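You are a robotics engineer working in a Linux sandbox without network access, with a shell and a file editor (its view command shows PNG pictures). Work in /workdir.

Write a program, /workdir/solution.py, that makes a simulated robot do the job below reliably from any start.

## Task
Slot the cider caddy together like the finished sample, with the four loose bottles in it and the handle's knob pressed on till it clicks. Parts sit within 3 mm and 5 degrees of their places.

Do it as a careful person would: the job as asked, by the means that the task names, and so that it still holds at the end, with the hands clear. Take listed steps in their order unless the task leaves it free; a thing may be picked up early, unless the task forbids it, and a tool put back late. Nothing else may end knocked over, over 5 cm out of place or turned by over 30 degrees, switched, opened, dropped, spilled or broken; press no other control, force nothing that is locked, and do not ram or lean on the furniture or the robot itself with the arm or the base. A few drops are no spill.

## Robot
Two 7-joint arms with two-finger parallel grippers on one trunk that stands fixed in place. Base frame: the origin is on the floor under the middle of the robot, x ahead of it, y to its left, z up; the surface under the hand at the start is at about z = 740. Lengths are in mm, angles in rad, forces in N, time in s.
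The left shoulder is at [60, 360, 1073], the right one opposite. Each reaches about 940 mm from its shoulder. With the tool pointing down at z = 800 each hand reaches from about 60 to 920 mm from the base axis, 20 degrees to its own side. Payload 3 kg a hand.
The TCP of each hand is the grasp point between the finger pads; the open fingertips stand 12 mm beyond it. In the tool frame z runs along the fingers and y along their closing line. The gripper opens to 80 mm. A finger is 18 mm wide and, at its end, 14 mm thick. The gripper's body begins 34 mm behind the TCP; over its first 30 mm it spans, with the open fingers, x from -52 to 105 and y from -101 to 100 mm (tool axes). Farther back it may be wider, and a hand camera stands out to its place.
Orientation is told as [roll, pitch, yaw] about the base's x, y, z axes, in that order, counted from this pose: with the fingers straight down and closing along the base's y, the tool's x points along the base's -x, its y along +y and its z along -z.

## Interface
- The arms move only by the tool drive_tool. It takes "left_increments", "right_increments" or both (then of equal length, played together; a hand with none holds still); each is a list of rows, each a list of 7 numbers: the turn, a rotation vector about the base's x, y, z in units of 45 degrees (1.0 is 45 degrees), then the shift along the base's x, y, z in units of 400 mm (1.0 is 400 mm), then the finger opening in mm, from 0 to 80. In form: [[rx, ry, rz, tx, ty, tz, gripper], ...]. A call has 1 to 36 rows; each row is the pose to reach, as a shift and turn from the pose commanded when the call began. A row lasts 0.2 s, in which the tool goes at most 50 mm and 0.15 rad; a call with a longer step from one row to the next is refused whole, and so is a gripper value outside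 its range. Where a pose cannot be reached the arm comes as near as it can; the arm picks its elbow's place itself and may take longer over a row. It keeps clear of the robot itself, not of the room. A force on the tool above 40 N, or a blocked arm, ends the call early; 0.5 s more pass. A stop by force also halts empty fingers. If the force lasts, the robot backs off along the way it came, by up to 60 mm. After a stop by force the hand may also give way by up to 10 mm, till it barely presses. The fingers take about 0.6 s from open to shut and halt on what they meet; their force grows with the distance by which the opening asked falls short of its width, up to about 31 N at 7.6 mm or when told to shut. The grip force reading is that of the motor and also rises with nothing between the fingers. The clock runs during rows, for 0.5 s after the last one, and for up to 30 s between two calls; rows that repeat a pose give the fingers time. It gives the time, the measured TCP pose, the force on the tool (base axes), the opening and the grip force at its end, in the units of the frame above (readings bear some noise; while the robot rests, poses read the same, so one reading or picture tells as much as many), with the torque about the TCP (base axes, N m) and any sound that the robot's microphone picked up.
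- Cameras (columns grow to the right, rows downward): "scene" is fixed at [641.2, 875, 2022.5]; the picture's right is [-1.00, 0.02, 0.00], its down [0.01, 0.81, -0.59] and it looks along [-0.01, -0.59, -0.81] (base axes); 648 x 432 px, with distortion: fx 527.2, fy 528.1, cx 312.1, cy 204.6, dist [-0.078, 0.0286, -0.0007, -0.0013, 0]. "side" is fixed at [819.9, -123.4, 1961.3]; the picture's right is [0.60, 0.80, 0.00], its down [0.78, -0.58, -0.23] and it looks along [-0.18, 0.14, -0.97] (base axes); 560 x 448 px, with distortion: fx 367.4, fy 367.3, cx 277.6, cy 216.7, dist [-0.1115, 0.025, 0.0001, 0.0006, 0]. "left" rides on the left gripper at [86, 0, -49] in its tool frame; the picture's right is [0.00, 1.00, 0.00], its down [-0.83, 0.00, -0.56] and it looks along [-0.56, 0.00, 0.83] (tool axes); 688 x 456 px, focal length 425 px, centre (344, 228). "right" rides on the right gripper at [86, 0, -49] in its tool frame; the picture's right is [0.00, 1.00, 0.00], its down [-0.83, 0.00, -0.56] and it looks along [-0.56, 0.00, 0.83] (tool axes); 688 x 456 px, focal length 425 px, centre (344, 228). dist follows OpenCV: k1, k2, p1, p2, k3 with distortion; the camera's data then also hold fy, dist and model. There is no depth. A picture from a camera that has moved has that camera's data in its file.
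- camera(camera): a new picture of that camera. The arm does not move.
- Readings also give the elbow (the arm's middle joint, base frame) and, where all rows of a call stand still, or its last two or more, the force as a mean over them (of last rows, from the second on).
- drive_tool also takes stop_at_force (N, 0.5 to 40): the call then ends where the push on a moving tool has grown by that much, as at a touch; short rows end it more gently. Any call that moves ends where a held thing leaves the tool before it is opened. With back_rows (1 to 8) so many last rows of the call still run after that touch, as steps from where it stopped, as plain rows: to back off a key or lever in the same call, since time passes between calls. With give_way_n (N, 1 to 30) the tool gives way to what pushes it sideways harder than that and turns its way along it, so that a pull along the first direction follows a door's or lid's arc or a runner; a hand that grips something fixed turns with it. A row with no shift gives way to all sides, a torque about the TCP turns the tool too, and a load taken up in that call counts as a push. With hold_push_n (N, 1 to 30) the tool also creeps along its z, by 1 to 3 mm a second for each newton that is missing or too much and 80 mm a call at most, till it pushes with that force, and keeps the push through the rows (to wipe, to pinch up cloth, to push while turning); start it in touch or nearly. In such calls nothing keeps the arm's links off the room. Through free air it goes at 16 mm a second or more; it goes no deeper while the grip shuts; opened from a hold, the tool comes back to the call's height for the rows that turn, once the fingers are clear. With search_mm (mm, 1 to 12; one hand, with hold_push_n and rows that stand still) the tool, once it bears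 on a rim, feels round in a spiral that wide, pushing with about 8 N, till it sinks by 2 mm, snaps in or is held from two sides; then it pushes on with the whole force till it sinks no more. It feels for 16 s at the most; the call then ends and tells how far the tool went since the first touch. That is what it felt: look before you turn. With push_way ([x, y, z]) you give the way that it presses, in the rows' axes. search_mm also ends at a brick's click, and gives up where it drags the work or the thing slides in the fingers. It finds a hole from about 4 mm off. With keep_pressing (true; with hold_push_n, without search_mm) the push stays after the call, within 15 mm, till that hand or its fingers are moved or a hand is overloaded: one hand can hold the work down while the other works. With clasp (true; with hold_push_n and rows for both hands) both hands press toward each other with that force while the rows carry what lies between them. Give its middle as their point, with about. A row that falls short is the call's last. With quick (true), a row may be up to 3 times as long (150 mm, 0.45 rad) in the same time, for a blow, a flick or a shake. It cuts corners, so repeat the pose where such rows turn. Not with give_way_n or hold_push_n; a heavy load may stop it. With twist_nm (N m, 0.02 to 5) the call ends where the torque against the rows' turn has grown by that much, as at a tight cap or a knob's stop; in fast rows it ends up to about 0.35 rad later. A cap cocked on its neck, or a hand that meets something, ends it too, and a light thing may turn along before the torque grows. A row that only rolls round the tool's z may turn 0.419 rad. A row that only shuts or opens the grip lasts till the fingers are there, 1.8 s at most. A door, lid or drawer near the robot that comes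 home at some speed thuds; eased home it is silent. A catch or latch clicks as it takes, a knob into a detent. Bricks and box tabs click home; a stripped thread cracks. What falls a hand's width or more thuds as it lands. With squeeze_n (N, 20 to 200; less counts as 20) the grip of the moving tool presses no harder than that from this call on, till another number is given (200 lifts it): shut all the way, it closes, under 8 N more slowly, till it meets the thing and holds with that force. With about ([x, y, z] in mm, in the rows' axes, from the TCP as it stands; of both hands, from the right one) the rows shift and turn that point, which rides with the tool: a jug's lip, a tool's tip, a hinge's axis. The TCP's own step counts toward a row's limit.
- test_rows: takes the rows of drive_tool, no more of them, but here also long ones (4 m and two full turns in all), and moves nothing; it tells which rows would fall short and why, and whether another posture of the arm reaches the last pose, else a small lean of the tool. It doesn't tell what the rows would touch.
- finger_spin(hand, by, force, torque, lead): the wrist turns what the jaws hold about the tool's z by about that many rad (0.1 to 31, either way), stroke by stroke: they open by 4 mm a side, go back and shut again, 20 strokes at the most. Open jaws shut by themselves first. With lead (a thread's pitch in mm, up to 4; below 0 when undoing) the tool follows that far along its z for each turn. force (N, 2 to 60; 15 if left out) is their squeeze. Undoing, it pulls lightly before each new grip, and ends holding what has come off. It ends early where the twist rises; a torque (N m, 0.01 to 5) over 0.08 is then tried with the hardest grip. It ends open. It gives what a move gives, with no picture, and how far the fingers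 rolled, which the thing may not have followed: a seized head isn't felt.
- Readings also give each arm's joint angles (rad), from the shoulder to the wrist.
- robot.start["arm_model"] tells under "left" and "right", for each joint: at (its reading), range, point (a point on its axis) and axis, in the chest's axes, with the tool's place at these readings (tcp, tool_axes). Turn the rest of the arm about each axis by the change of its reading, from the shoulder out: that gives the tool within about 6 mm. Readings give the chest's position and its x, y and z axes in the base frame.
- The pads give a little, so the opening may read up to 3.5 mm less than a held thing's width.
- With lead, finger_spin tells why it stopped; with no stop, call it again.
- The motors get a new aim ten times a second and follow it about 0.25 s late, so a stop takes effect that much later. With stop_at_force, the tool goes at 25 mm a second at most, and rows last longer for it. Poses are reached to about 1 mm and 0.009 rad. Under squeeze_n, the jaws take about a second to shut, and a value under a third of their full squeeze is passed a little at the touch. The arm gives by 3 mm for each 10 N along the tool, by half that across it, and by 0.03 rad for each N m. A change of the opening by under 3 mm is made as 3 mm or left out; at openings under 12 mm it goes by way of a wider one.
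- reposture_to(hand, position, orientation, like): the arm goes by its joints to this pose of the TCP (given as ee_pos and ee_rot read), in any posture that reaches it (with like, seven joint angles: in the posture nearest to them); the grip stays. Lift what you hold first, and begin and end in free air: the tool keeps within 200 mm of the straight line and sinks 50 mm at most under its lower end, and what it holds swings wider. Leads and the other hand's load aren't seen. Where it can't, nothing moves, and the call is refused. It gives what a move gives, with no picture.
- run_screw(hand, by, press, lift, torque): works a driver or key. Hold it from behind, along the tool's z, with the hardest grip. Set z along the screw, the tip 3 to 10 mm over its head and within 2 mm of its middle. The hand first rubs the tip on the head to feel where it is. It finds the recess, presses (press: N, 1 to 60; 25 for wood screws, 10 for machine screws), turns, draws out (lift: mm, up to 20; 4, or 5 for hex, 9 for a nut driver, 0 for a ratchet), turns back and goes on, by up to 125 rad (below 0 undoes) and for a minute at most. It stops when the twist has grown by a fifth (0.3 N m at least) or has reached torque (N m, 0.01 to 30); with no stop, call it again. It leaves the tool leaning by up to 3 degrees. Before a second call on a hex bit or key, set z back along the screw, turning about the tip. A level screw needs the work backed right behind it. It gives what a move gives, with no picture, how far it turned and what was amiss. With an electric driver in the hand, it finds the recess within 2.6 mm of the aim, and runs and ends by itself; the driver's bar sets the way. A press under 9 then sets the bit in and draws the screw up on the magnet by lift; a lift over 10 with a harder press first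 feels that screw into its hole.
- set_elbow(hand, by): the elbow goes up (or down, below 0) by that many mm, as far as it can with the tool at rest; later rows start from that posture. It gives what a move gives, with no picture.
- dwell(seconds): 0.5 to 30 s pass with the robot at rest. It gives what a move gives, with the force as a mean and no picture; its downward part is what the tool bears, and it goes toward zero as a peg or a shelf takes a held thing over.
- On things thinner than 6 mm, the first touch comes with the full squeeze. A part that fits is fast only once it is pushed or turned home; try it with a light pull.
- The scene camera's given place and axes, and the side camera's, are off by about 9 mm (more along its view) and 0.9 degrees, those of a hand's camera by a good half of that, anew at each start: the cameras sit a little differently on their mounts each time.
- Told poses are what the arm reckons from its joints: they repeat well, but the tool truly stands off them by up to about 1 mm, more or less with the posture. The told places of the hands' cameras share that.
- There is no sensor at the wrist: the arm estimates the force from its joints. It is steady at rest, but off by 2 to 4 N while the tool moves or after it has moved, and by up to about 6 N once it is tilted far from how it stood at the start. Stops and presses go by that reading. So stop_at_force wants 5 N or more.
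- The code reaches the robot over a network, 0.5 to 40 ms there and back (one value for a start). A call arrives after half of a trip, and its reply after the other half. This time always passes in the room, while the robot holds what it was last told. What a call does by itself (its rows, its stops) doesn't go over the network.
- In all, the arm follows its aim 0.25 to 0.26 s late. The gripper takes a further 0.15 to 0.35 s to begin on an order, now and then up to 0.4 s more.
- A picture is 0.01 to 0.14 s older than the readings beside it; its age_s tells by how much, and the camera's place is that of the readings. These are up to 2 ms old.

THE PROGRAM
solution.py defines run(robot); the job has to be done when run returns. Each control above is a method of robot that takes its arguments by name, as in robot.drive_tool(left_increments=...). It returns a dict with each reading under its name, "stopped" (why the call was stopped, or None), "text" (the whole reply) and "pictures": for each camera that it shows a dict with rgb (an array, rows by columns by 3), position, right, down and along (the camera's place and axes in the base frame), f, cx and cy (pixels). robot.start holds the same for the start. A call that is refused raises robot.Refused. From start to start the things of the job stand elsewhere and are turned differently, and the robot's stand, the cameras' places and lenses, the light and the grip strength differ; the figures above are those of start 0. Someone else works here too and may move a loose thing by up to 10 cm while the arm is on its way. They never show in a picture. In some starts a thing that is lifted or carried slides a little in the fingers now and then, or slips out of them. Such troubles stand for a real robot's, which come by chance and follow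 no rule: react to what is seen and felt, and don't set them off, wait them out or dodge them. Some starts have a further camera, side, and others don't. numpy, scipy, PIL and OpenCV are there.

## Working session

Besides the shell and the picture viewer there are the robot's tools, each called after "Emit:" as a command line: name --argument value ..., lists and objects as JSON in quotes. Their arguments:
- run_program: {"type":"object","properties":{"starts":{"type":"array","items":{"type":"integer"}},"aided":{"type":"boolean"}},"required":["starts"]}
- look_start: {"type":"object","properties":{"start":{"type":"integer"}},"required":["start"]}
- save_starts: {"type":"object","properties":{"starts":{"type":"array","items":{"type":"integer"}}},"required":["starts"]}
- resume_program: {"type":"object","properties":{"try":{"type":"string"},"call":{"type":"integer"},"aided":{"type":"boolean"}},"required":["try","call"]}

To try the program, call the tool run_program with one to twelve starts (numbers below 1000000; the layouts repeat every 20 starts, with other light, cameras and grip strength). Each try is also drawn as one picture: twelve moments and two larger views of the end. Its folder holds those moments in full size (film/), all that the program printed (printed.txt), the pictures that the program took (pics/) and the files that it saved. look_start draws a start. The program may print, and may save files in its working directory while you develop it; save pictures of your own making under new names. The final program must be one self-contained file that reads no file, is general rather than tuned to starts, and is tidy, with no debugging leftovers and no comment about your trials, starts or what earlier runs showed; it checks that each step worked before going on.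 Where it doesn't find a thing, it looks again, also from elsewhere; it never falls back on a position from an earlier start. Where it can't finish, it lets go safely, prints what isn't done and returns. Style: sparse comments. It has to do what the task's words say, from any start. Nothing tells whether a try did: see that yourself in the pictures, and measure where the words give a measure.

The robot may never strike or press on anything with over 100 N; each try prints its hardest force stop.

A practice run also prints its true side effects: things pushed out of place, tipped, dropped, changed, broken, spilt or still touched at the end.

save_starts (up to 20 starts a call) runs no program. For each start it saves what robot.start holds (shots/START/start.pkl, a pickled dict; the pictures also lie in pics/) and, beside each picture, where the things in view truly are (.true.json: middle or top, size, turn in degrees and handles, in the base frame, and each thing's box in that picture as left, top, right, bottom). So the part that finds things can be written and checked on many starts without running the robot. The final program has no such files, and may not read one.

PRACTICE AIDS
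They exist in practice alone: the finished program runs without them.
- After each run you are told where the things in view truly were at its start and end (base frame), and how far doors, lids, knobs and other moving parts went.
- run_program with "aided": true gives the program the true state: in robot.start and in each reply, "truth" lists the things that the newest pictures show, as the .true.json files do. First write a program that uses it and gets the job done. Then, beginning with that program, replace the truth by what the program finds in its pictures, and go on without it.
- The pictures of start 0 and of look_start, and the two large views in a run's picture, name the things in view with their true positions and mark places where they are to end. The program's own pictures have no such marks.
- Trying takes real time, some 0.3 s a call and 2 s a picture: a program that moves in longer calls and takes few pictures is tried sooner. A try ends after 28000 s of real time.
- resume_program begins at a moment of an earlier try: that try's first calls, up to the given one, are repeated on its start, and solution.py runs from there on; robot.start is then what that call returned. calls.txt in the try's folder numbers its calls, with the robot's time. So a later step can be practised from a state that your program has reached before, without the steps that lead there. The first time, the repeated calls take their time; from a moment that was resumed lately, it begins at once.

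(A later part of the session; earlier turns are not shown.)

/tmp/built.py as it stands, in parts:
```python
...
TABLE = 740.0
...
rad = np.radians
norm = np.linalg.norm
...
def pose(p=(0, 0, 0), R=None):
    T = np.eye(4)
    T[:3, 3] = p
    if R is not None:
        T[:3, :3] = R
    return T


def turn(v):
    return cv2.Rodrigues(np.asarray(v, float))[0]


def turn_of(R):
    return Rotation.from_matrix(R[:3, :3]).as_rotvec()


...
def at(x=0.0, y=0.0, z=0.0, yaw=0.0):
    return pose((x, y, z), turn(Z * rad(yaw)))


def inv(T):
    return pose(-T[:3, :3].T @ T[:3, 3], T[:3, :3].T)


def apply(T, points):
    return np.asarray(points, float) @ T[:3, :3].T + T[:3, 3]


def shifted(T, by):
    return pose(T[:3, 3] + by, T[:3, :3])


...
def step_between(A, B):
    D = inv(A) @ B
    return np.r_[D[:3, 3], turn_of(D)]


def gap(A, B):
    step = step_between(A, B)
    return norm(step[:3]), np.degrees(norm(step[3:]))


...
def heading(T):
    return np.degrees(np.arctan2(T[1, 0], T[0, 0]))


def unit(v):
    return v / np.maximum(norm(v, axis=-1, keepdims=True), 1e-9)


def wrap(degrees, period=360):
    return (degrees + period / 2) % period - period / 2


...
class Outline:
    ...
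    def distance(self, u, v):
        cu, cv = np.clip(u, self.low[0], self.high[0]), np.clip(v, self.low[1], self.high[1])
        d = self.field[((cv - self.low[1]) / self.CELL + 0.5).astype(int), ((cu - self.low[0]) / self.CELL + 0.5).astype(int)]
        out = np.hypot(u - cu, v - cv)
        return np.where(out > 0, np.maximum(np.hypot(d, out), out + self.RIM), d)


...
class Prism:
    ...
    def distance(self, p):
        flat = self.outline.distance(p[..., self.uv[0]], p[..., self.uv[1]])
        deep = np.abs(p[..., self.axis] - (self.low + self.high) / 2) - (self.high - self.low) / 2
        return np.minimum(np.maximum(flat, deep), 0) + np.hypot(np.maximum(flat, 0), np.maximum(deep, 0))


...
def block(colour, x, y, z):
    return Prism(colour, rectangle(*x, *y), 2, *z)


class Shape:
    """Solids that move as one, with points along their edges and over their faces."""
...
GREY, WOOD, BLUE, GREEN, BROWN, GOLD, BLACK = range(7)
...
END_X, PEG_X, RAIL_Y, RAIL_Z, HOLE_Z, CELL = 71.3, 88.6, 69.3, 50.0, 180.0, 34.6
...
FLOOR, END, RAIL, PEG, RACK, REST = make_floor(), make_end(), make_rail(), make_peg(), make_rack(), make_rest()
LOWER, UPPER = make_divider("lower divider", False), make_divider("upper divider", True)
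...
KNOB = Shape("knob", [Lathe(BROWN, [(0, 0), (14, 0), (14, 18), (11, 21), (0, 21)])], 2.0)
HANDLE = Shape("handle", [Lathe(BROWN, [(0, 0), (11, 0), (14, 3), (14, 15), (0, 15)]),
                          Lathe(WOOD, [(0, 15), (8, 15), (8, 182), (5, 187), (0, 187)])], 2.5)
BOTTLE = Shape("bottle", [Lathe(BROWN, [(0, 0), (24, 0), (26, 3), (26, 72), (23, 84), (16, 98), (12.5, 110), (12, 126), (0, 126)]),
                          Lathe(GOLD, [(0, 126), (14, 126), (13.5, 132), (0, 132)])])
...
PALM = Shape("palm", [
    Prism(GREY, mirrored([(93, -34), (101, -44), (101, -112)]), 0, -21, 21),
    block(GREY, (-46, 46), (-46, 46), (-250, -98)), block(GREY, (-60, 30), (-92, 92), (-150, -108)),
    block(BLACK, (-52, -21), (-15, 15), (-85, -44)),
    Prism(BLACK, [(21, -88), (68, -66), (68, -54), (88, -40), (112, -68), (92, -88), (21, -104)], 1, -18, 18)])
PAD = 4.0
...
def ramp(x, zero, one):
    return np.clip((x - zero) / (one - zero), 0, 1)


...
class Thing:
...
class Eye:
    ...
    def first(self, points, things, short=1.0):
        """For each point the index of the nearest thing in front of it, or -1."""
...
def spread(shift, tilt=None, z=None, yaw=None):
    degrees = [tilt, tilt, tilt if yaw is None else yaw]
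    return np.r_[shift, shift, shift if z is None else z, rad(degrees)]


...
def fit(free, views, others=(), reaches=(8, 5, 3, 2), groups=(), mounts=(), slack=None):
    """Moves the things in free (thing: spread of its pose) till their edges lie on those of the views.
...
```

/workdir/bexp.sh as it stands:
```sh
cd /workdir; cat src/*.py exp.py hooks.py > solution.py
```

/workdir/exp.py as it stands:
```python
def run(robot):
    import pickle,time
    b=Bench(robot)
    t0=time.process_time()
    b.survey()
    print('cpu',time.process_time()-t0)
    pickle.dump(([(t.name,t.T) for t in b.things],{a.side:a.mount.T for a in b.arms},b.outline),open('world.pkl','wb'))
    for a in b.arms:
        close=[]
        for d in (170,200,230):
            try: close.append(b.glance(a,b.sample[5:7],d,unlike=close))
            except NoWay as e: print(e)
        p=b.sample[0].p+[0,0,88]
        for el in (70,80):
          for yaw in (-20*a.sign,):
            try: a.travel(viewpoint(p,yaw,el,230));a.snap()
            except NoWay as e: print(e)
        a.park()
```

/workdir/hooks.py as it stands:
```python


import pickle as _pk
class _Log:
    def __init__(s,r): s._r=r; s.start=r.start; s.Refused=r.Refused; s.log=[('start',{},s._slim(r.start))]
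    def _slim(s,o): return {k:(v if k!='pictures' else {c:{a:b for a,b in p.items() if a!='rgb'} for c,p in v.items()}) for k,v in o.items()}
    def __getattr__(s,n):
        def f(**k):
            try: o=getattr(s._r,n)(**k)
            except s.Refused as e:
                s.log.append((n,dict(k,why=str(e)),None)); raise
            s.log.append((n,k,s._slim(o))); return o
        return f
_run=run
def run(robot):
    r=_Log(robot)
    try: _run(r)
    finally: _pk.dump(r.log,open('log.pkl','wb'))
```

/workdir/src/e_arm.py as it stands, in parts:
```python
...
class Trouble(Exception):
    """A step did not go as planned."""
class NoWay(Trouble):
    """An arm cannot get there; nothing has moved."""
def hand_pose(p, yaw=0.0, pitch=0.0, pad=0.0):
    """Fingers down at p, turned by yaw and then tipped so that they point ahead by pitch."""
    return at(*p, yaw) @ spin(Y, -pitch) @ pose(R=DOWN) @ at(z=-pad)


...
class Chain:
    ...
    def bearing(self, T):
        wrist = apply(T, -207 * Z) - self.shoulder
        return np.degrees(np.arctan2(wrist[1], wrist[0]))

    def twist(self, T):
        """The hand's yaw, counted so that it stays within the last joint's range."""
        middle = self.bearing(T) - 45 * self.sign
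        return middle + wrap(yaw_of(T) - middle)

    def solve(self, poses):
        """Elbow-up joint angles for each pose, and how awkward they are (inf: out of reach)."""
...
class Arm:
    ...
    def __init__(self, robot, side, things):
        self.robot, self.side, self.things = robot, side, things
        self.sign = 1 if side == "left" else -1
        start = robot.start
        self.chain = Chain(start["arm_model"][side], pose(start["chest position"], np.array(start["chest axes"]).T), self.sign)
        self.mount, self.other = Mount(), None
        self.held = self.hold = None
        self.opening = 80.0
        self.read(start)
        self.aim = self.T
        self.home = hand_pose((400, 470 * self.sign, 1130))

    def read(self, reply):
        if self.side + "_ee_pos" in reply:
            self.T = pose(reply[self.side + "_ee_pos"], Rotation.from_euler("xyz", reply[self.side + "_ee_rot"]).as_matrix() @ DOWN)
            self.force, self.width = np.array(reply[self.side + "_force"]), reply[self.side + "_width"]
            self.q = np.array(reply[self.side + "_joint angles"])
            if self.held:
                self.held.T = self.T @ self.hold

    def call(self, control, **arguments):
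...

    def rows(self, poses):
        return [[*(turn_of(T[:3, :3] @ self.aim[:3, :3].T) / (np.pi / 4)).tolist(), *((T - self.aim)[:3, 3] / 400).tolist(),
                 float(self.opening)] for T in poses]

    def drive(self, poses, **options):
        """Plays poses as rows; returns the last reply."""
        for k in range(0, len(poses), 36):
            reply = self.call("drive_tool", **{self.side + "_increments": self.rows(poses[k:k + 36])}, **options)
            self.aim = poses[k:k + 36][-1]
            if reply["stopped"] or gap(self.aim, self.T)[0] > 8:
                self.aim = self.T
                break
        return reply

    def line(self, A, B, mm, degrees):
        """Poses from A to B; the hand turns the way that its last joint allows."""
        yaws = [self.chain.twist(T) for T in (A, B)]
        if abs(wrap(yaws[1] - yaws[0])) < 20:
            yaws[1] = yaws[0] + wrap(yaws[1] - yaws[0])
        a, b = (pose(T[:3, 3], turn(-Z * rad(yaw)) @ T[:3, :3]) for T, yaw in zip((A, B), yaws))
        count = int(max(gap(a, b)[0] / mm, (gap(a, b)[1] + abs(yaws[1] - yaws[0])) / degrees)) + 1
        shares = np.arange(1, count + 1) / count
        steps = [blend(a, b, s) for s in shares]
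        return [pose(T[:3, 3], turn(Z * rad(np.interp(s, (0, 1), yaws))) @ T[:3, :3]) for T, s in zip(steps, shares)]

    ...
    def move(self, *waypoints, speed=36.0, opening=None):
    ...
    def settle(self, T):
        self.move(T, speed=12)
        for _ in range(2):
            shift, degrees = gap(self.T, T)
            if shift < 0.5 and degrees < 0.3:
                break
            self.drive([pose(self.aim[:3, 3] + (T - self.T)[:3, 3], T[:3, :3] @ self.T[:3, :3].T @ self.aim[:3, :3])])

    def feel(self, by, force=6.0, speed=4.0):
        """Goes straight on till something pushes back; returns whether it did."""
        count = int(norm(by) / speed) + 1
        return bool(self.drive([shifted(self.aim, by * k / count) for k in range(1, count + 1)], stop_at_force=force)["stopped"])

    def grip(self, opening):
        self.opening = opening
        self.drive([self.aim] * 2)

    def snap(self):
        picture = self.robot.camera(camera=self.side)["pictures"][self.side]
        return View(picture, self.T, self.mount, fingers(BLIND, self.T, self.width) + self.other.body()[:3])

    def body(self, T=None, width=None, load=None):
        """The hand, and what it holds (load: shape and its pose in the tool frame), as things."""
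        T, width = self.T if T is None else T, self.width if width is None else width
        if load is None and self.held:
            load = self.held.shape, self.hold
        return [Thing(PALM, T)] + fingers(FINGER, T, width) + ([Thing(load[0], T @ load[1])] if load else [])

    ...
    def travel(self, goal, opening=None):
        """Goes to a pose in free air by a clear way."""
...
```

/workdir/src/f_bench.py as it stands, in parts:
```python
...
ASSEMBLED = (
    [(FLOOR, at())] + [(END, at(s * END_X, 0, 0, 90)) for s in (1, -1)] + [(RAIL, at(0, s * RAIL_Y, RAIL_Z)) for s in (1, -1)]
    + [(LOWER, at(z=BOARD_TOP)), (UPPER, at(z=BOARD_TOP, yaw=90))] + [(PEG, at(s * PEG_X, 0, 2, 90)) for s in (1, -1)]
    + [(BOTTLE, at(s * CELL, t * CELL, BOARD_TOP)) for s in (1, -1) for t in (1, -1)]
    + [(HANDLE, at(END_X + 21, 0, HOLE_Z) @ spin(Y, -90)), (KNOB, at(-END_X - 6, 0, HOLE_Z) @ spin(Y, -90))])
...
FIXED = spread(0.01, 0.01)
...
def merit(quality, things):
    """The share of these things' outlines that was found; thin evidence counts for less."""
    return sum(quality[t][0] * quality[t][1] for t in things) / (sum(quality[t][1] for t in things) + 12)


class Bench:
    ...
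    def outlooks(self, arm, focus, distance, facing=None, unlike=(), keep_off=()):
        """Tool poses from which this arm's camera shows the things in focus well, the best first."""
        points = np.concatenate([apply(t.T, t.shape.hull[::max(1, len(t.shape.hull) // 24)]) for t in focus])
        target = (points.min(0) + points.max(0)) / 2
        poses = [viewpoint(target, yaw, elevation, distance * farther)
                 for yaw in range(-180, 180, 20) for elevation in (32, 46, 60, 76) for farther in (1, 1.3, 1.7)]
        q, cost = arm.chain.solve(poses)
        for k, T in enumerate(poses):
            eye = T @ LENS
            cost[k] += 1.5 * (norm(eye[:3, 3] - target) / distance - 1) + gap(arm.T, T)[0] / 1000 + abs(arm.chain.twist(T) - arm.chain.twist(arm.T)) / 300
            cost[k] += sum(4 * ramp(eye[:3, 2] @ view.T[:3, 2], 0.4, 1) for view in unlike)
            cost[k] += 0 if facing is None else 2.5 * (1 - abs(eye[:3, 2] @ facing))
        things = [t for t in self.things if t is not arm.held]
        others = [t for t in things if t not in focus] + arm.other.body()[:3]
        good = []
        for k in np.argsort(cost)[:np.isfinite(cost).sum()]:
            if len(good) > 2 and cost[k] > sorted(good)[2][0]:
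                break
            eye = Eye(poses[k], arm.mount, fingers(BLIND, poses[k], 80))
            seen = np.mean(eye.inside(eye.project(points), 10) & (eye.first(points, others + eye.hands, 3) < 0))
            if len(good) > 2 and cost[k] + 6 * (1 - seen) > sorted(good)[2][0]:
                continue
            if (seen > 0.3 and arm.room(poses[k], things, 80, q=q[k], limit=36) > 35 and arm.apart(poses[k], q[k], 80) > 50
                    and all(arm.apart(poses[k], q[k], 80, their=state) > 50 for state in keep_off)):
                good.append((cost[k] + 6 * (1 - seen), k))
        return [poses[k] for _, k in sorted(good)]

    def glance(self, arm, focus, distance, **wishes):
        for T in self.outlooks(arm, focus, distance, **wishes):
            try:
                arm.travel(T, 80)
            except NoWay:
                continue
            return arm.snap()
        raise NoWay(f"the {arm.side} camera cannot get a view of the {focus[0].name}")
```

```bash
cd /workdir && python - <<'EOF'
p='src/e_arm.py';s=open(p).read()
i=s.index('    def rows(self');j=s.index('    def line(self')
s=s[:i]+'''    def rows(self, poses):
        rows, last = [], np.zeros(3)
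        for T in poses:
            v = turn_of(T[:3, :3] @ self.aim[:3, :3].T)
            last = min(v, v - 2 * np.pi * unit(v), key=lambda w: norm(w - last))
            rows.append([*(last / (np.pi / 4)).tolist(), *((T - self.aim)[:3, 3] / 400).tolist(), float(self.opening)])
        return rows

    def drive(self, poses, **options):
        """Plays poses as rows; returns the last reply."""
        while True:
            count = next((k for k, T in enumerate(poses[:36]) if gap(self.aim, T)[1] > 150), 36)
            reply = self.call("drive_tool", **{self.side + "_increments": self.rows(poses[:count])}, **options)
            self.aim, poses = poses[:count][-1], poses[count:]
            if reply["stopped"] or gap(self.aim, self.T)[0] > 12:
                self.aim, poses = self.T, []
            if not poses:
                return reply

'''+s[j:]
open(p,'w').write(s)
EOF
cat > src/g_plan.py <<'EOF'


# ---------------------------------------------------------------- planning

class Grasp:
    """A pose of the tool in a part's frame, with the part's width between the pads."""

    def __init__(self, point, yaw, pitch, width, cost):
        self.T, self.width, self.cost = hand_pose(point, yaw, pitch, PAD), width, cost
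        self.opening, self.release = min(width + 22, 80), min(width + 12, 80)


def fan(points, pitches, width, yaw=0, easy=0, cost=0.0):
    return [Grasp(point, yaw, sign * pitch, width, cost + abs(pitch - easy) / 50)
            for point in points for pitch in pitches for sign in ((1, -1) if pitch else (1,))]


GRASPS = {
    FLOOR: fan([(77, 0, 21), (-77, 0, 21)], (0, 20), 44),
    END: fan([(0, 0, 194)], (0, 15, 30), 12),
    RAIL: fan([(0, 0, 39)], (0, 15, 30), 8) + fan([(25, 0, 39), (-25, 0, 39)], (0, 20), 8, cost=0.7),
    LOWER: fan([(18, 0, 49), (-18, 0, 49)], (0, 15, 30), 8),
    UPPER: fan([(19, 0, 49), (-19, 0, 49)], (0, 15, 30), 8),
    PEG: (fan([(0, 0, 42)], (0, 20, 40), 26, 90) + fan([(0, 5, 44), (0, -5, 44)], (37, 40, 43), 26, 90)
          + fan([(0, 0, 42)], (0, 20, 40), 20, cost=0.3)),
    BOTTLE: fan([(0, 0, 122)], (0, 15, 25, 35), 28),
    KNOB: fan([(0, 0, 13)], (0,), 28) + fan([(0, 0, 15)], (20, 35), 28),
    HANDLE: fan([(0, 0, 4.5)], (70, 90, 110), 28, easy=90),
}


def twins(shape):
    """The turns that leave a part looking the same."""
    return [at(yaw=yaw) for yaw in range(0, 360, 15 if shape.round else 180)]


def backed(T, by):
    return T @ at(z=-by)


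class Plan:
    def __init__(self, cost, arm, grasp, taken, put):
        self.cost, self.arm, self.grasp, self.taken, self.put = cost, arm, grasp, taken, put


class Ground:
    """Level distances to whatever reaches up to a point's height."""
    CELL, LOW, LEVELS = 4.0, np.array([100, -900]), np.array([0, 18, 30, 42, 52, 70, 110, 150, 220])

    def __init__(self, things):
        patches = [patch for t in things for patch in np.split(apply(t.T, t.shape.corners), t.shape.cuts)]
        height = np.full((450, 330), -99, np.float32)
        for patch in sorted(patches, key=lambda patch: patch[:, 2].max()):
            cv2.fillPoly(height, [np.round((patch[:, :2] - self.LOW) / self.CELL).astype(np.int32)], patch[:, 2].max() - TABLE)
        self.fields = np.array([cv2.distanceTransform((height < level - 6).astype(np.uint8), cv2.DIST_L2, 5) for level in self.LEVELS])

    def clearance(self, points):
        i, j = np.moveaxis(np.clip((points[..., :2] - self.LOW) / self.CELL + 0.5, 0, [329, 449]).astype(int), -1, 0)
        return self.fields[np.maximum(np.searchsorted(self.LEVELS, points[..., 2] - TABLE, "right") - 1, 0), j, i] * self.CELL


def sheet(x, y, z):
    return np.stack(np.meshgrid(np.linspace(-x, x, int(x / 6)), np.linspace(-y, y, int(y / 6)), [z]), -1).reshape(-1, 3)


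def peg_lanes():
    hand = apply(at(PEG_X + 5, 0, 46) @ hand_pose((0, 0, 0), 180, 40, PAD), PALM.hull[::3])
    hand = hand[hand[:, 2] < 150]
    return np.r_[hand, hand * [-1, 1, 1]]


# The room that the work needs about the floor, before and after the ends have left their racks.
EARLY_ROOM = np.r_[sheet(138, 90, 0), sheet(112, 112, 110)]
LATE_ROOM = np.r_[peg_lanes(), sheet(100, 172, 120)]


class Planner(Bench):
    def stance(self, arm, poses, things, width, least=2.0):
        """What it costs to have the hand at these poses, for nearness to the things and for awkward joints."""
        q, awkward = arm.chain.solve(poses)
        if not np.isfinite(awkward).all():
            return np.inf
        room = 14.0
        for T, joints in zip(poses, q):
            room = arm.room(T, things, width, NOTHING, joints, room)
            if room < least:
                return np.inf
        return awkward.max() + 3 * ramp(room, 14, 2) ** 2

    def cheapest(self, arm, grasp, T, shape, judge, limit):
        """The twin of a part at T that suits a grasp best, and its cost."""
        options = twins(shape)
        tools = [T @ twin @ grasp.T for twin in options]
        lean = np.array([np.degrees(np.arccos(np.clip(-tool[2, 2], -1, 1))) for tool in tools])
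        bias = np.array([abs(tool[2, 1]) * 6 + abs(arm.chain.twist(tool) - arm.chain.bearing(tool)) / 300 for tool in tools])
        bounds = np.where(lean < 100, arm.chain.solve(tools)[1] + bias, np.inf)
        best = limit, None
        for k in np.argsort(bounds):
            if bounds[k] < best[0]:
                cost = judge(tools[k]) + bias[k]
                if cost < best[0]:
                    best = cost, options[k]
        return best

    def taking(self, arm, grasp, thing, things, limit=np.inf):
        def judge(tool):
            if arm.room(tool, [thing], grasp.opening, NOTHING, limit=3) < 2:
                return np.inf
            return self.stance(arm, [tool, backed(tool, 35), backed(tool, 75), shifted(tool, 40 * Z)], things, grasp.opening)
        return self.cheapest(arm, grasp, thing.T, thing.shape, judge, limit)

    def putting(self, arm, grasp, shape, goal, way, things, limit=np.inf):
        def judge(tool):
            poses = [tool, backed(tool, 35), backed(tool, 75)] + [shifted(tool, step * share) for step in way for share in (0.5, 1)]
            return self.stance(arm, poses, things, grasp.release)
        return self.cheapest(arm, grasp, goal, shape, judge, limit)

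    def plan(self, thing, goal, way, ignored=(), arms=None):
        """The best way for one arm to take a thing and put it at the goal, coming in by the offsets in way."""
        things = [t for t in self.things if t is not thing and t not in ignored]
        best = Plan(np.inf, None, None, None, None)
        for grasp in sorted(GRASPS[thing.shape], key=lambda grasp: grasp.cost):
            for arm in arms or self.arms:
                cost = grasp.cost + (abs(thing.p[1] - 150 * arm.sign) + abs(goal[1, 3] - 150 * arm.sign)) / 600
                put_cost, put = self.putting(arm, grasp, thing.shape, goal, way, things, best.cost - cost)
                if put is not None:
                    take_cost, taken = self.taking(arm, grasp, thing, things, best.cost - cost - put_cost)
                    if taken is not None:
                        best = Plan(cost + put_cost + take_cost, arm, grasp, taken, put)
        return best

    def inset(self, points):
        """How far points lie inside the table's edge."""
        sides = unit(np.roll(self.outline, -1, 0) - self.outline)
        inward = sides[:, ::-1] * [-1, 1]
        inward *= np.sign(np.sum((self.outline.mean(0) - self.outline) * inward, 1))[:, None]
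        return (points[..., :2] @ inward.T - np.sum(self.outline * inward, 1)).min(-1)

    def small(self):
        return [t for shape in (PEG, KNOB, BOTTLE) for t in self.loose(shape)]

    def in_the_way(self, thing, site):
        return thing.distance(apply(site, np.r_[EARLY_ROOM + 8 * Z, LATE_ROOM])).min() < 14

    def sites(self, floor):
        """Places for the floor that leave room for the work, the best first; its x points to the left."""
        fixed = [t for t in self.things if t is not floor and t not in self.small()]
        early, late = Ground(fixed), Ground([t for t in fixed if t in self.sample or t.shape not in (END, LOWER, UPPER)])
        present = at(*floor.p[:2], TABLE, 90 + wrap(heading(floor.T) - 90, 180))
        sites = np.array([present] + [at(x, y, TABLE, yaw) for x in range(480, 720, 12) for y in range(-180, 181, 12) for yaw in range(50, 131, 10)])

        def placed(points, chosen):
            return points @ chosen[:, :3, :3].transpose(0, 2, 1) + chosen[:, None, :3, 3]

        room = np.concatenate([np.min([early.clearance(placed(EARLY_ROOM, part)).min(1), late.clearance(placed(LATE_ROOM, part)).min(1),
                                       self.inset(placed(sheet(138, 90, 0)[[0, 22, -23, -1]], part)).min(1)], 0)
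                               for part in np.array_split(sites, 20)])
        cost = np.array([(abs(heading(T) - 90) / 30) ** 2 + ((T[0, 3] - 570) / 110) ** 2 + (T[1, 3] / 130) ** 2 for T in sites])
        cost += 5 * ramp(room, 40, 0) ** 2 + np.where(room < 6, 100, 0)
        cost[0] -= 0.6
        order = np.argsort(cost)[:120]
        for k in order:
            cost[k] += 0.7 * sum(self.in_the_way(t, sites[k]) for t in self.small())
        return [sites[k] for k in sorted(order, key=lambda k: cost[k])]

    def spots(self, thing, site, near):
        """Free places on the table, clear of the work, the best first."""
        ground = Ground([t for t in self.things if t is not thing] + [Thing(WORK, site)])
        grid = np.stack(np.meshgrid(np.arange(420, 860, 12), np.arange(-560, 561, 12), [TABLE]), -1).reshape(-1, 3)
        size = norm(thing.shape.hull[:, :2], axis=1).max()
        room = np.minimum(ground.clearance(grid), self.inset(grid) + 10) - size
        cost = np.where(room > 25, 3 * ramp(room, 110, 25) ** 2 + norm(grid - near, axis=1) / 250, np.inf)
        spots = []
        for k in np.argsort(cost)[:np.isfinite(cost).sum()]:
            if all(norm(grid[k] - spot) > 50 for spot in spots):
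                spots.append(grid[k])
        return spots


NOTHING = ()
WORK = Shape("work", [block(GREY, (-140, 140), (-95, 95), (0, 10)), block(GREY, (-250, 250), (-30, 30), (0, 10))], 20)
EOF
cat > src/h_job.py <<'EOF'


# ---------------------------------------------------------------- the job

class Lost(Trouble):
    """A thing is not where it was thought to be."""

    def __init__(self, thing):
        super().__init__(f"the {thing.name} is not where it was")
        self.thing = thing


class Seat:
    """A place in the caddy, in the floor's frame; a part comes in by the offsets in way."""

    def __init__(self, shape, T, way, anchors=()):
        self.shape, self.T, self.way, self.anchors = shape, T, np.array(way, float), anchors
        self.thing = None


def make_seats():
    seats = {}
    for shape, T in ASSEMBLED[1:]:
        side = np.sign(T[0, 3])
        way = {LOWER: [(0, 0, 10)], UPPER: [(0, 0, 68)], END: [(60 * side, 0, 7)], PEG: [(0, 0, 33)], RAIL: [(0, 0, 58)],
               BOTTLE: [(0, 0, 82)], HANDLE: [(181, 0, 0), (39, 0, 0)], KNOB: [(-28, 0, 0)]}[shape]
        seats.setdefault(shape, []).append(Seat(shape, T, way))
    for shape, anchor in ((UPPER, LOWER), (RAIL, END), (HANDLE, END), (KNOB, HANDLE)):
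        for seat in seats[shape]:
            seat.anchors = seats[anchor]
    return [seat for shape in (LOWER, UPPER, END, PEG, RAIL, BOTTLE, HANDLE, KNOB) for seat in seats[shape]]


def nearest_twin(shape, T, like):
    """The same pose of a part, labelled so that it is turned as little as possible from like."""
    D = inv(T) @ like
    yaw = np.degrees(np.arctan2(D[1, 0] - D[0, 1], D[0, 0] + D[1, 1]))
    return T @ at(yaw=yaw if shape.round else 180 * round(yaw / 180))


def swing(a, b):
    """The least turn that takes the direction a to b."""
    axis = np.cross(unit(a), unit(b))
    return turn(unit(axis) * np.arctan2(norm(axis), unit(a) @ unit(b)))


ON_TABLE = spread(8, 0.6, 0.5, 5)
IN_HAND = np.r_[5, 0.4, 5, rad([0.7, 5, 0.7])]
UP = np.array([[0, 0, 25.0]])


class Job(Planner):
    def __init__(self, robot):
        super().__init__(robot)
        self.seats, self.floor, self.site = make_seats(), None, None

    def caddy(self):
        return [self.floor] + [seat.thing for seat in self.seats if seat.thing]

    def loose(self, shape):
        return [t for t in super().loose(shape) if all(t is not seat.thing for seat in self.seats)]

    def goal(self, seat):
        """Where a part has to go, given how the parts that take it stand."""
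        T = self.floor.T @ seat.T
        anchors = [a for a in seat.anchors if a.thing]
        if len(anchors) == 1:
            return anchors[0].thing.T @ inv(anchors[0].T) @ seat.T
        if len(anchors) == 2:
            joints = [np.r_[a.T[0, 3], seat.T[1, 3], seat.T[2, 3] + 40 * (seat.shape is RAIL)] for a in anchors]
            planned = apply(self.floor.T, joints)
            found = np.array([apply(a.thing.T @ inv(a.T), joint) for a, joint in zip(anchors, joints)])
            R = swing(planned[0] - planned[1], found[0] - found[1])
            k = slice(0, 1) if seat.shape is HANDLE else slice(0, 2)
            return pose(found[k].mean(0) + R @ (T[:3, 3] - planned[k].mean(0)), R @ T[:3, :3])
        return T

    def way(self, seat):
        return seat.way @ (self.goal(seat) @ inv(seat.T))[:3, :3].T

    def park(self, *arms):
        for arm in arms:
            try:
                arm.park()
            except NoWay:
                arm.other.park()
                arm.park()

    def spot_check(self, thing, views):
        """Refits a resting thing; it is lost if it does not show there."""
        before = thing.T
        for reaches in ((8, 5, 3, 2), (30, 20, 12, 7, 4, 2)):
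            quality = fit({thing: FIXED}, views, self.things, reaches, [([thing], pose(thing.middle), ON_TABLE)])
            note("spot", thing.name, quality[thing], step_between(before, thing.T))
            if merit(quality, [thing]) > (0.35 if thing.shape is BOTTLE else 0.5):
                return gap(before, thing.T)
            thing.T = before
        raise Lost(thing)

    def take_hold(self, arm, thing, grasp):
        """Looks from above the thing, goes down and shuts the fingers on it."""
        arm.travel(backed(thing.T @ grasp.T, 75), grasp.opening)
        for back in (75, 40):
            arm.move(backed(thing.T @ grasp.T, back), speed=16)
            shift, degrees = self.spot_check(thing, [arm.snap()])
            if shift > 12 or degrees > 12:
                raise Trouble(f"the {thing.name} had moved")
        tool = thing.T @ grasp.T
        arm.settle(backed(tool, 24))
        if arm.feel((tool - arm.T)[:3, 3], 7):
            raise Lost(thing)
        arm.grip(0)
        note("grip", thing.name, arm.width, step_between(tool, arm.T))
        if not -4.5 < arm.width - grasp.width < 1.5:
            raise Lost(thing)
        pad = inv(arm.T) @ tool @ at(z=PAD)
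        squared = pose(pad[:3, 3] * [1, 0, 1], swing(pad[:3, 1], Y) @ pad[:3, :3])
        arm.take(thing, squared @ at(z=-PAD) @ inv(grasp.T), grasp)

    def pick(self, thing, plan):
        arm = plan.arm
        self.park(arm.other)
        thing.T = thing.T @ plan.taken
        self.take_hold(arm, thing, plan.grasp)
        arm.move(shifted(arm.T, 40 * Z), speed=10)

    def watch(self, arm, views, extra=None):
        """Refits the caddy and what the arm holds, trusting this arm's own camera for where they are."""
        members = self.caddy() if self.floor is not arm.held else []
        if members:
            level = at(*self.floor.p[:2], TABLE, heading(self.floor.T)) @ inv(self.floor.T)
            for thing in members:
                thing.T = level @ thing.T
        free = {t: FIXED if t is self.floor else spread(0.8, 0.5, 0.3) for t in members if t.shape is not BOTTLE}
        free.update(extra or {})
        slack = {v: spread(0.25, 0.04) if v.mount is arm.mount else spread(1.2, 0.2) for v in views}
        groups = [(members, self.floor.T, spread(5, 0.15, 0.6, 2))]
        if arm.held:
            free[arm.held] = FIXED
            groups.append(([arm.held], arm.T @ at(z=PAD), IN_HAND))
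        before = {t: t.T for t in [*members, *free]}
        for reaches in ((8, 5, 3, 2), (28, 18, 11, 7, 4, 2)):
            for thing, T in before.items():
                thing.T = T
            quality = fit(free, views, self.things, reaches, groups, slack=slack)
            frame = [t for t in members if t in free]
            note("watch", *[f"{t.name} {quality[t][0]:.2f}/{quality[t][1]} {np.round(step_between(before[t], t.T) * [1, 1, 1, 57, 57, 57], 1)}" for t in [self.floor, arm.held, *(extra or ())] if t])
            if (not members or merit(quality, frame) > 0.5) and (not arm.held or merit(quality, [arm.held]) > 0.4):
                if arm.held:
                    arm.hold = inv(arm.T) @ arm.held.T
                return quality
        for thing, T in before.items():
            thing.T = T
        raise Trouble("the pictures do not show the work as expected")

    def let_go(self, arm):
        arm.release()
        arm.move(backed(arm.T, 30), speed=8)
        arm.move(backed(arm.T, 45), speed=20)

    def set_down(self, arm, goal):
        """Stands what the arm holds on the table."""
        thing = arm.held
        arm.travel(shifted(goal @ inv(arm.hold), 25 * Z))
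        arm.settle(shifted(goal @ inv(arm.hold), 8 * Z))
        arm.feel(-18 * Z, 6, 1.5)
        self.let_go(arm)
        thing.T = at(*thing.p[:2], TABLE, heading(thing.T))
        self.spot_check(thing, [arm.snap()])

    def shift(self, thing, onward=None):
        """Moves a thing to a free spot; with onward (goal, way), to one from which it can go there."""
        near = thing.p if onward is None else np.array([580, 0.5 * (thing.p[1] + onward[0][1, 3]), TABLE])
        for spot in self.spots(thing, self.site, near)[:14]:
            for yaw in (0,) if thing.shape.round else (0, 40, -40, 90):
                goal = at(*spot, yaw)
                if onward and self.plan(Thing(thing.shape, goal), *onward, ignored=[thing]).cost > 7:
                    continue
                plan = self.plan(thing, goal, UP)
                if plan.arm:
                    note("shift", thing.name, spot, yaw, plan.arm.side, plan.cost)
                    self.pick(thing, plan)
                    return self.set_down(plan.arm, goal @ plan.put)
        raise Trouble(f"no way to move the {thing.name}")

    def lay_floor(self):
        floor = self.floor = self.loose(FLOOR)[0]
        for site in self.sites(floor)[:40:2]:
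            stays = gap(nearest_twin(FLOOR, floor.T, site), site)[0] < 3 and abs(wrap(heading(floor.T) - heading(site), 180)) < 2
            crowd = [t for t in self.small() if self.in_the_way(t, site)]
            if stays or self.plan(floor, site, UP, crowd).arm:
                break
        else:
            raise Trouble("no room to build the caddy")
        self.site = site
        note("site", site[:3, 3], heading(site), stays, [t.name for t in crowd])
        for thing in crowd:
            self.shift(thing)
        if not stays:
            plan = self.plan(floor, site, UP)
            if not plan.arm:
                raise Trouble("no way to move the floor")
            self.pick(floor, plan)
            self.set_down(plan.arm, site @ plan.put)
        floor.T = nearest_twin(FLOOR, floor.T, site)

    def tool_for(self, arm, seat, twin, step):
        return shifted(self.goal(seat) @ twin, step) @ inv(arm.hold)

    def line_up(self, arm, seat, twin, station):
        """Brings the held part to a station on its way in, by what both cameras show."""
        for _ in range(3):
            self.watch(arm, [arm.snap(), arm.other.snap()])
            tool = self.tool_for(arm, seat, twin, self.way(seat)[station])
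            shift, degrees = gap(arm.held.T, tool @ arm.hold)
            arm.settle(tool)
            if shift < 2 and degrees < 1:
                return

    def send_watcher(self, arm, seat, twin):
        tools = [self.tool_for(arm, seat, twin, step) for step in (*self.way(seat), 0 * Z)]
        tools.append(backed(tools[-1], 75))
        focus = [arm.held, Thing(seat.shape, self.goal(seat))]
        self.approach(arm.other, focus, 190 + 0.8 * seat.shape.radius, facing=arm.T[:3, 1],
                      keep_off=list(zip(tools, arm.chain.solve(tools)[0])))

    def insert(self, arm, seat, twin):
        """Takes the held part in from its first station; returns how far short of home it stopped."""
        for station in range(len(seat.way)):
            if station and arm.feel((self.tool_for(arm, seat, twin, self.way(seat)[station]) - arm.T)[:3, 3], 7):
                break
            self.line_up(arm, seat, twin, station)
        else:
            home = (self.tool_for(arm, seat, twin, 0 * Z) - arm.T)[:3, 3]
            if seat.shape is END:
                arm.feel(-11 * Z, 6, 1.0)
                note("touch", arm.held.p, arm.force)
                arm.settle(shifted(self.tool_for(arm, seat, twin, self.way(seat)[0]), Z * (arm.T - self.tool_for(arm, seat, twin, self.way(seat)[0]))[2, 3] + 0.2 * Z))
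                home = (self.tool_for(arm, seat, twin, 0 * Z) - arm.T)[:3, 3] * [1, 1, 0]
            stopped = arm.feel(home + 0.6 * unit(home), 7, 2.5)
            note("pushed", stopped, arm.force, step_between(self.goal(seat) @ twin, arm.held.T))
        return (arm.held.p - self.goal(seat)[:3, 3]) @ unit(self.way(seat)[-1])

    def error(self, seat):
        """How far a part is from its place in the caddy: mm and degrees."""
        place = self.floor.T @ seat.T
        T = nearest_twin(seat.shape, seat.thing.T, place)
        return norm(apply(T, seat.shape.middle) - apply(place, seat.shape.middle)), gap(T, place)[1]

    def fill(self, seat):
        onward = self.goal(seat), self.way(seat)
        for _ in range(2):
            plan, thing = min(((self.plan(t, *onward), t) for t in self.loose(seat.shape)), key=lambda choice: choice[0].cost)
            if plan.cost < 7:
                break
            self.shift(min(self.loose(seat.shape), key=lambda t: norm(t.p - onward[0][:3, 3])), onward)
        else:
            raise Trouble(f"no way to bring the {thing.name} to its place")
        arm = plan.arm
        note("fill", thing.name, arm.side, round(plan.cost, 1), plan.grasp.T[:3, 3], plan.grasp.T[:3, 2])
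        self.pick(thing, plan)
        way = self.way(seat)[0]
        arm.travel(self.tool_for(arm, seat, plan.put, way + 12 * (Z if seat.shape is END else unit(way))))
        self.send_watcher(arm, seat, plan.put)
        short = self.insert(arm, seat, plan.put)
        if short > 3:
            raise Trouble(f"the {thing.name} did not go home")
        self.let_go(arm)
        seat.thing = thing
        thing.T = nearest_twin(seat.shape, thing.T, self.goal(seat))
        self.watch(arm, [arm.snap(), arm.other.snap()], {thing: spread(4, 3, 3)})
        note("placed", thing.name, self.error(seat), step_between(self.floor.T @ seat.T, thing.T) * [1, 1, 1, 57, 57, 57])
        self.park(arm.other)
EOF
python - <<'EOF'
p='/workdir/src/e_arm.py';s=open(p).read()
s=s.replace('''    def snap(self):''','''    def take(self, thing, hold, grasp):
        self.held, self.hold, self.grasp = thing, hold, grasp
        thing.T = self.T @ hold

    def release(self):
        self.held = None
        self.grip(self.grasp.release)

    def snap(self):''')
s=s.replace("self.held = self.hold = None","self.held = self.hold = self.grasp = None")
open(p,'w').write(s)
p='/workdir/src/f_bench.py';s=open(p).read()
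i=s.index('    def glance(')
s=s[:i]+'''    def approach(self, arm, focus, distance, **wishes):
        for T in self.outlooks(arm, focus, distance, **wishes):
            try:
                return arm.travel(T, 80)
            except NoWay:
                continue
        raise NoWay(f"the {arm.side} camera cannot get a view of the {focus[0].name}")

    def glance(self, arm, focus, distance, **wishes):
        self.approach(arm, focus, distance, **wishes)
        return arm.snap()
'''
s=s.replace("others = [t for t in things if t not in focus] + arm.other.body()[:3]","others = [t for t in things if t not in focus] + arm.other.body()[:3]")
open(p,'w').write(s)
EOF
cat > src/z_note.py <<'EOF'


def note(*words):
    with np.printoptions(precision=2, suppress=True):
        print(*[np.array(w, float) if isinstance(w, tuple) else w for w in words], flush=True)
EOF
sh bexp.sh; python -c "import solution"
```

```text
(no output)
```

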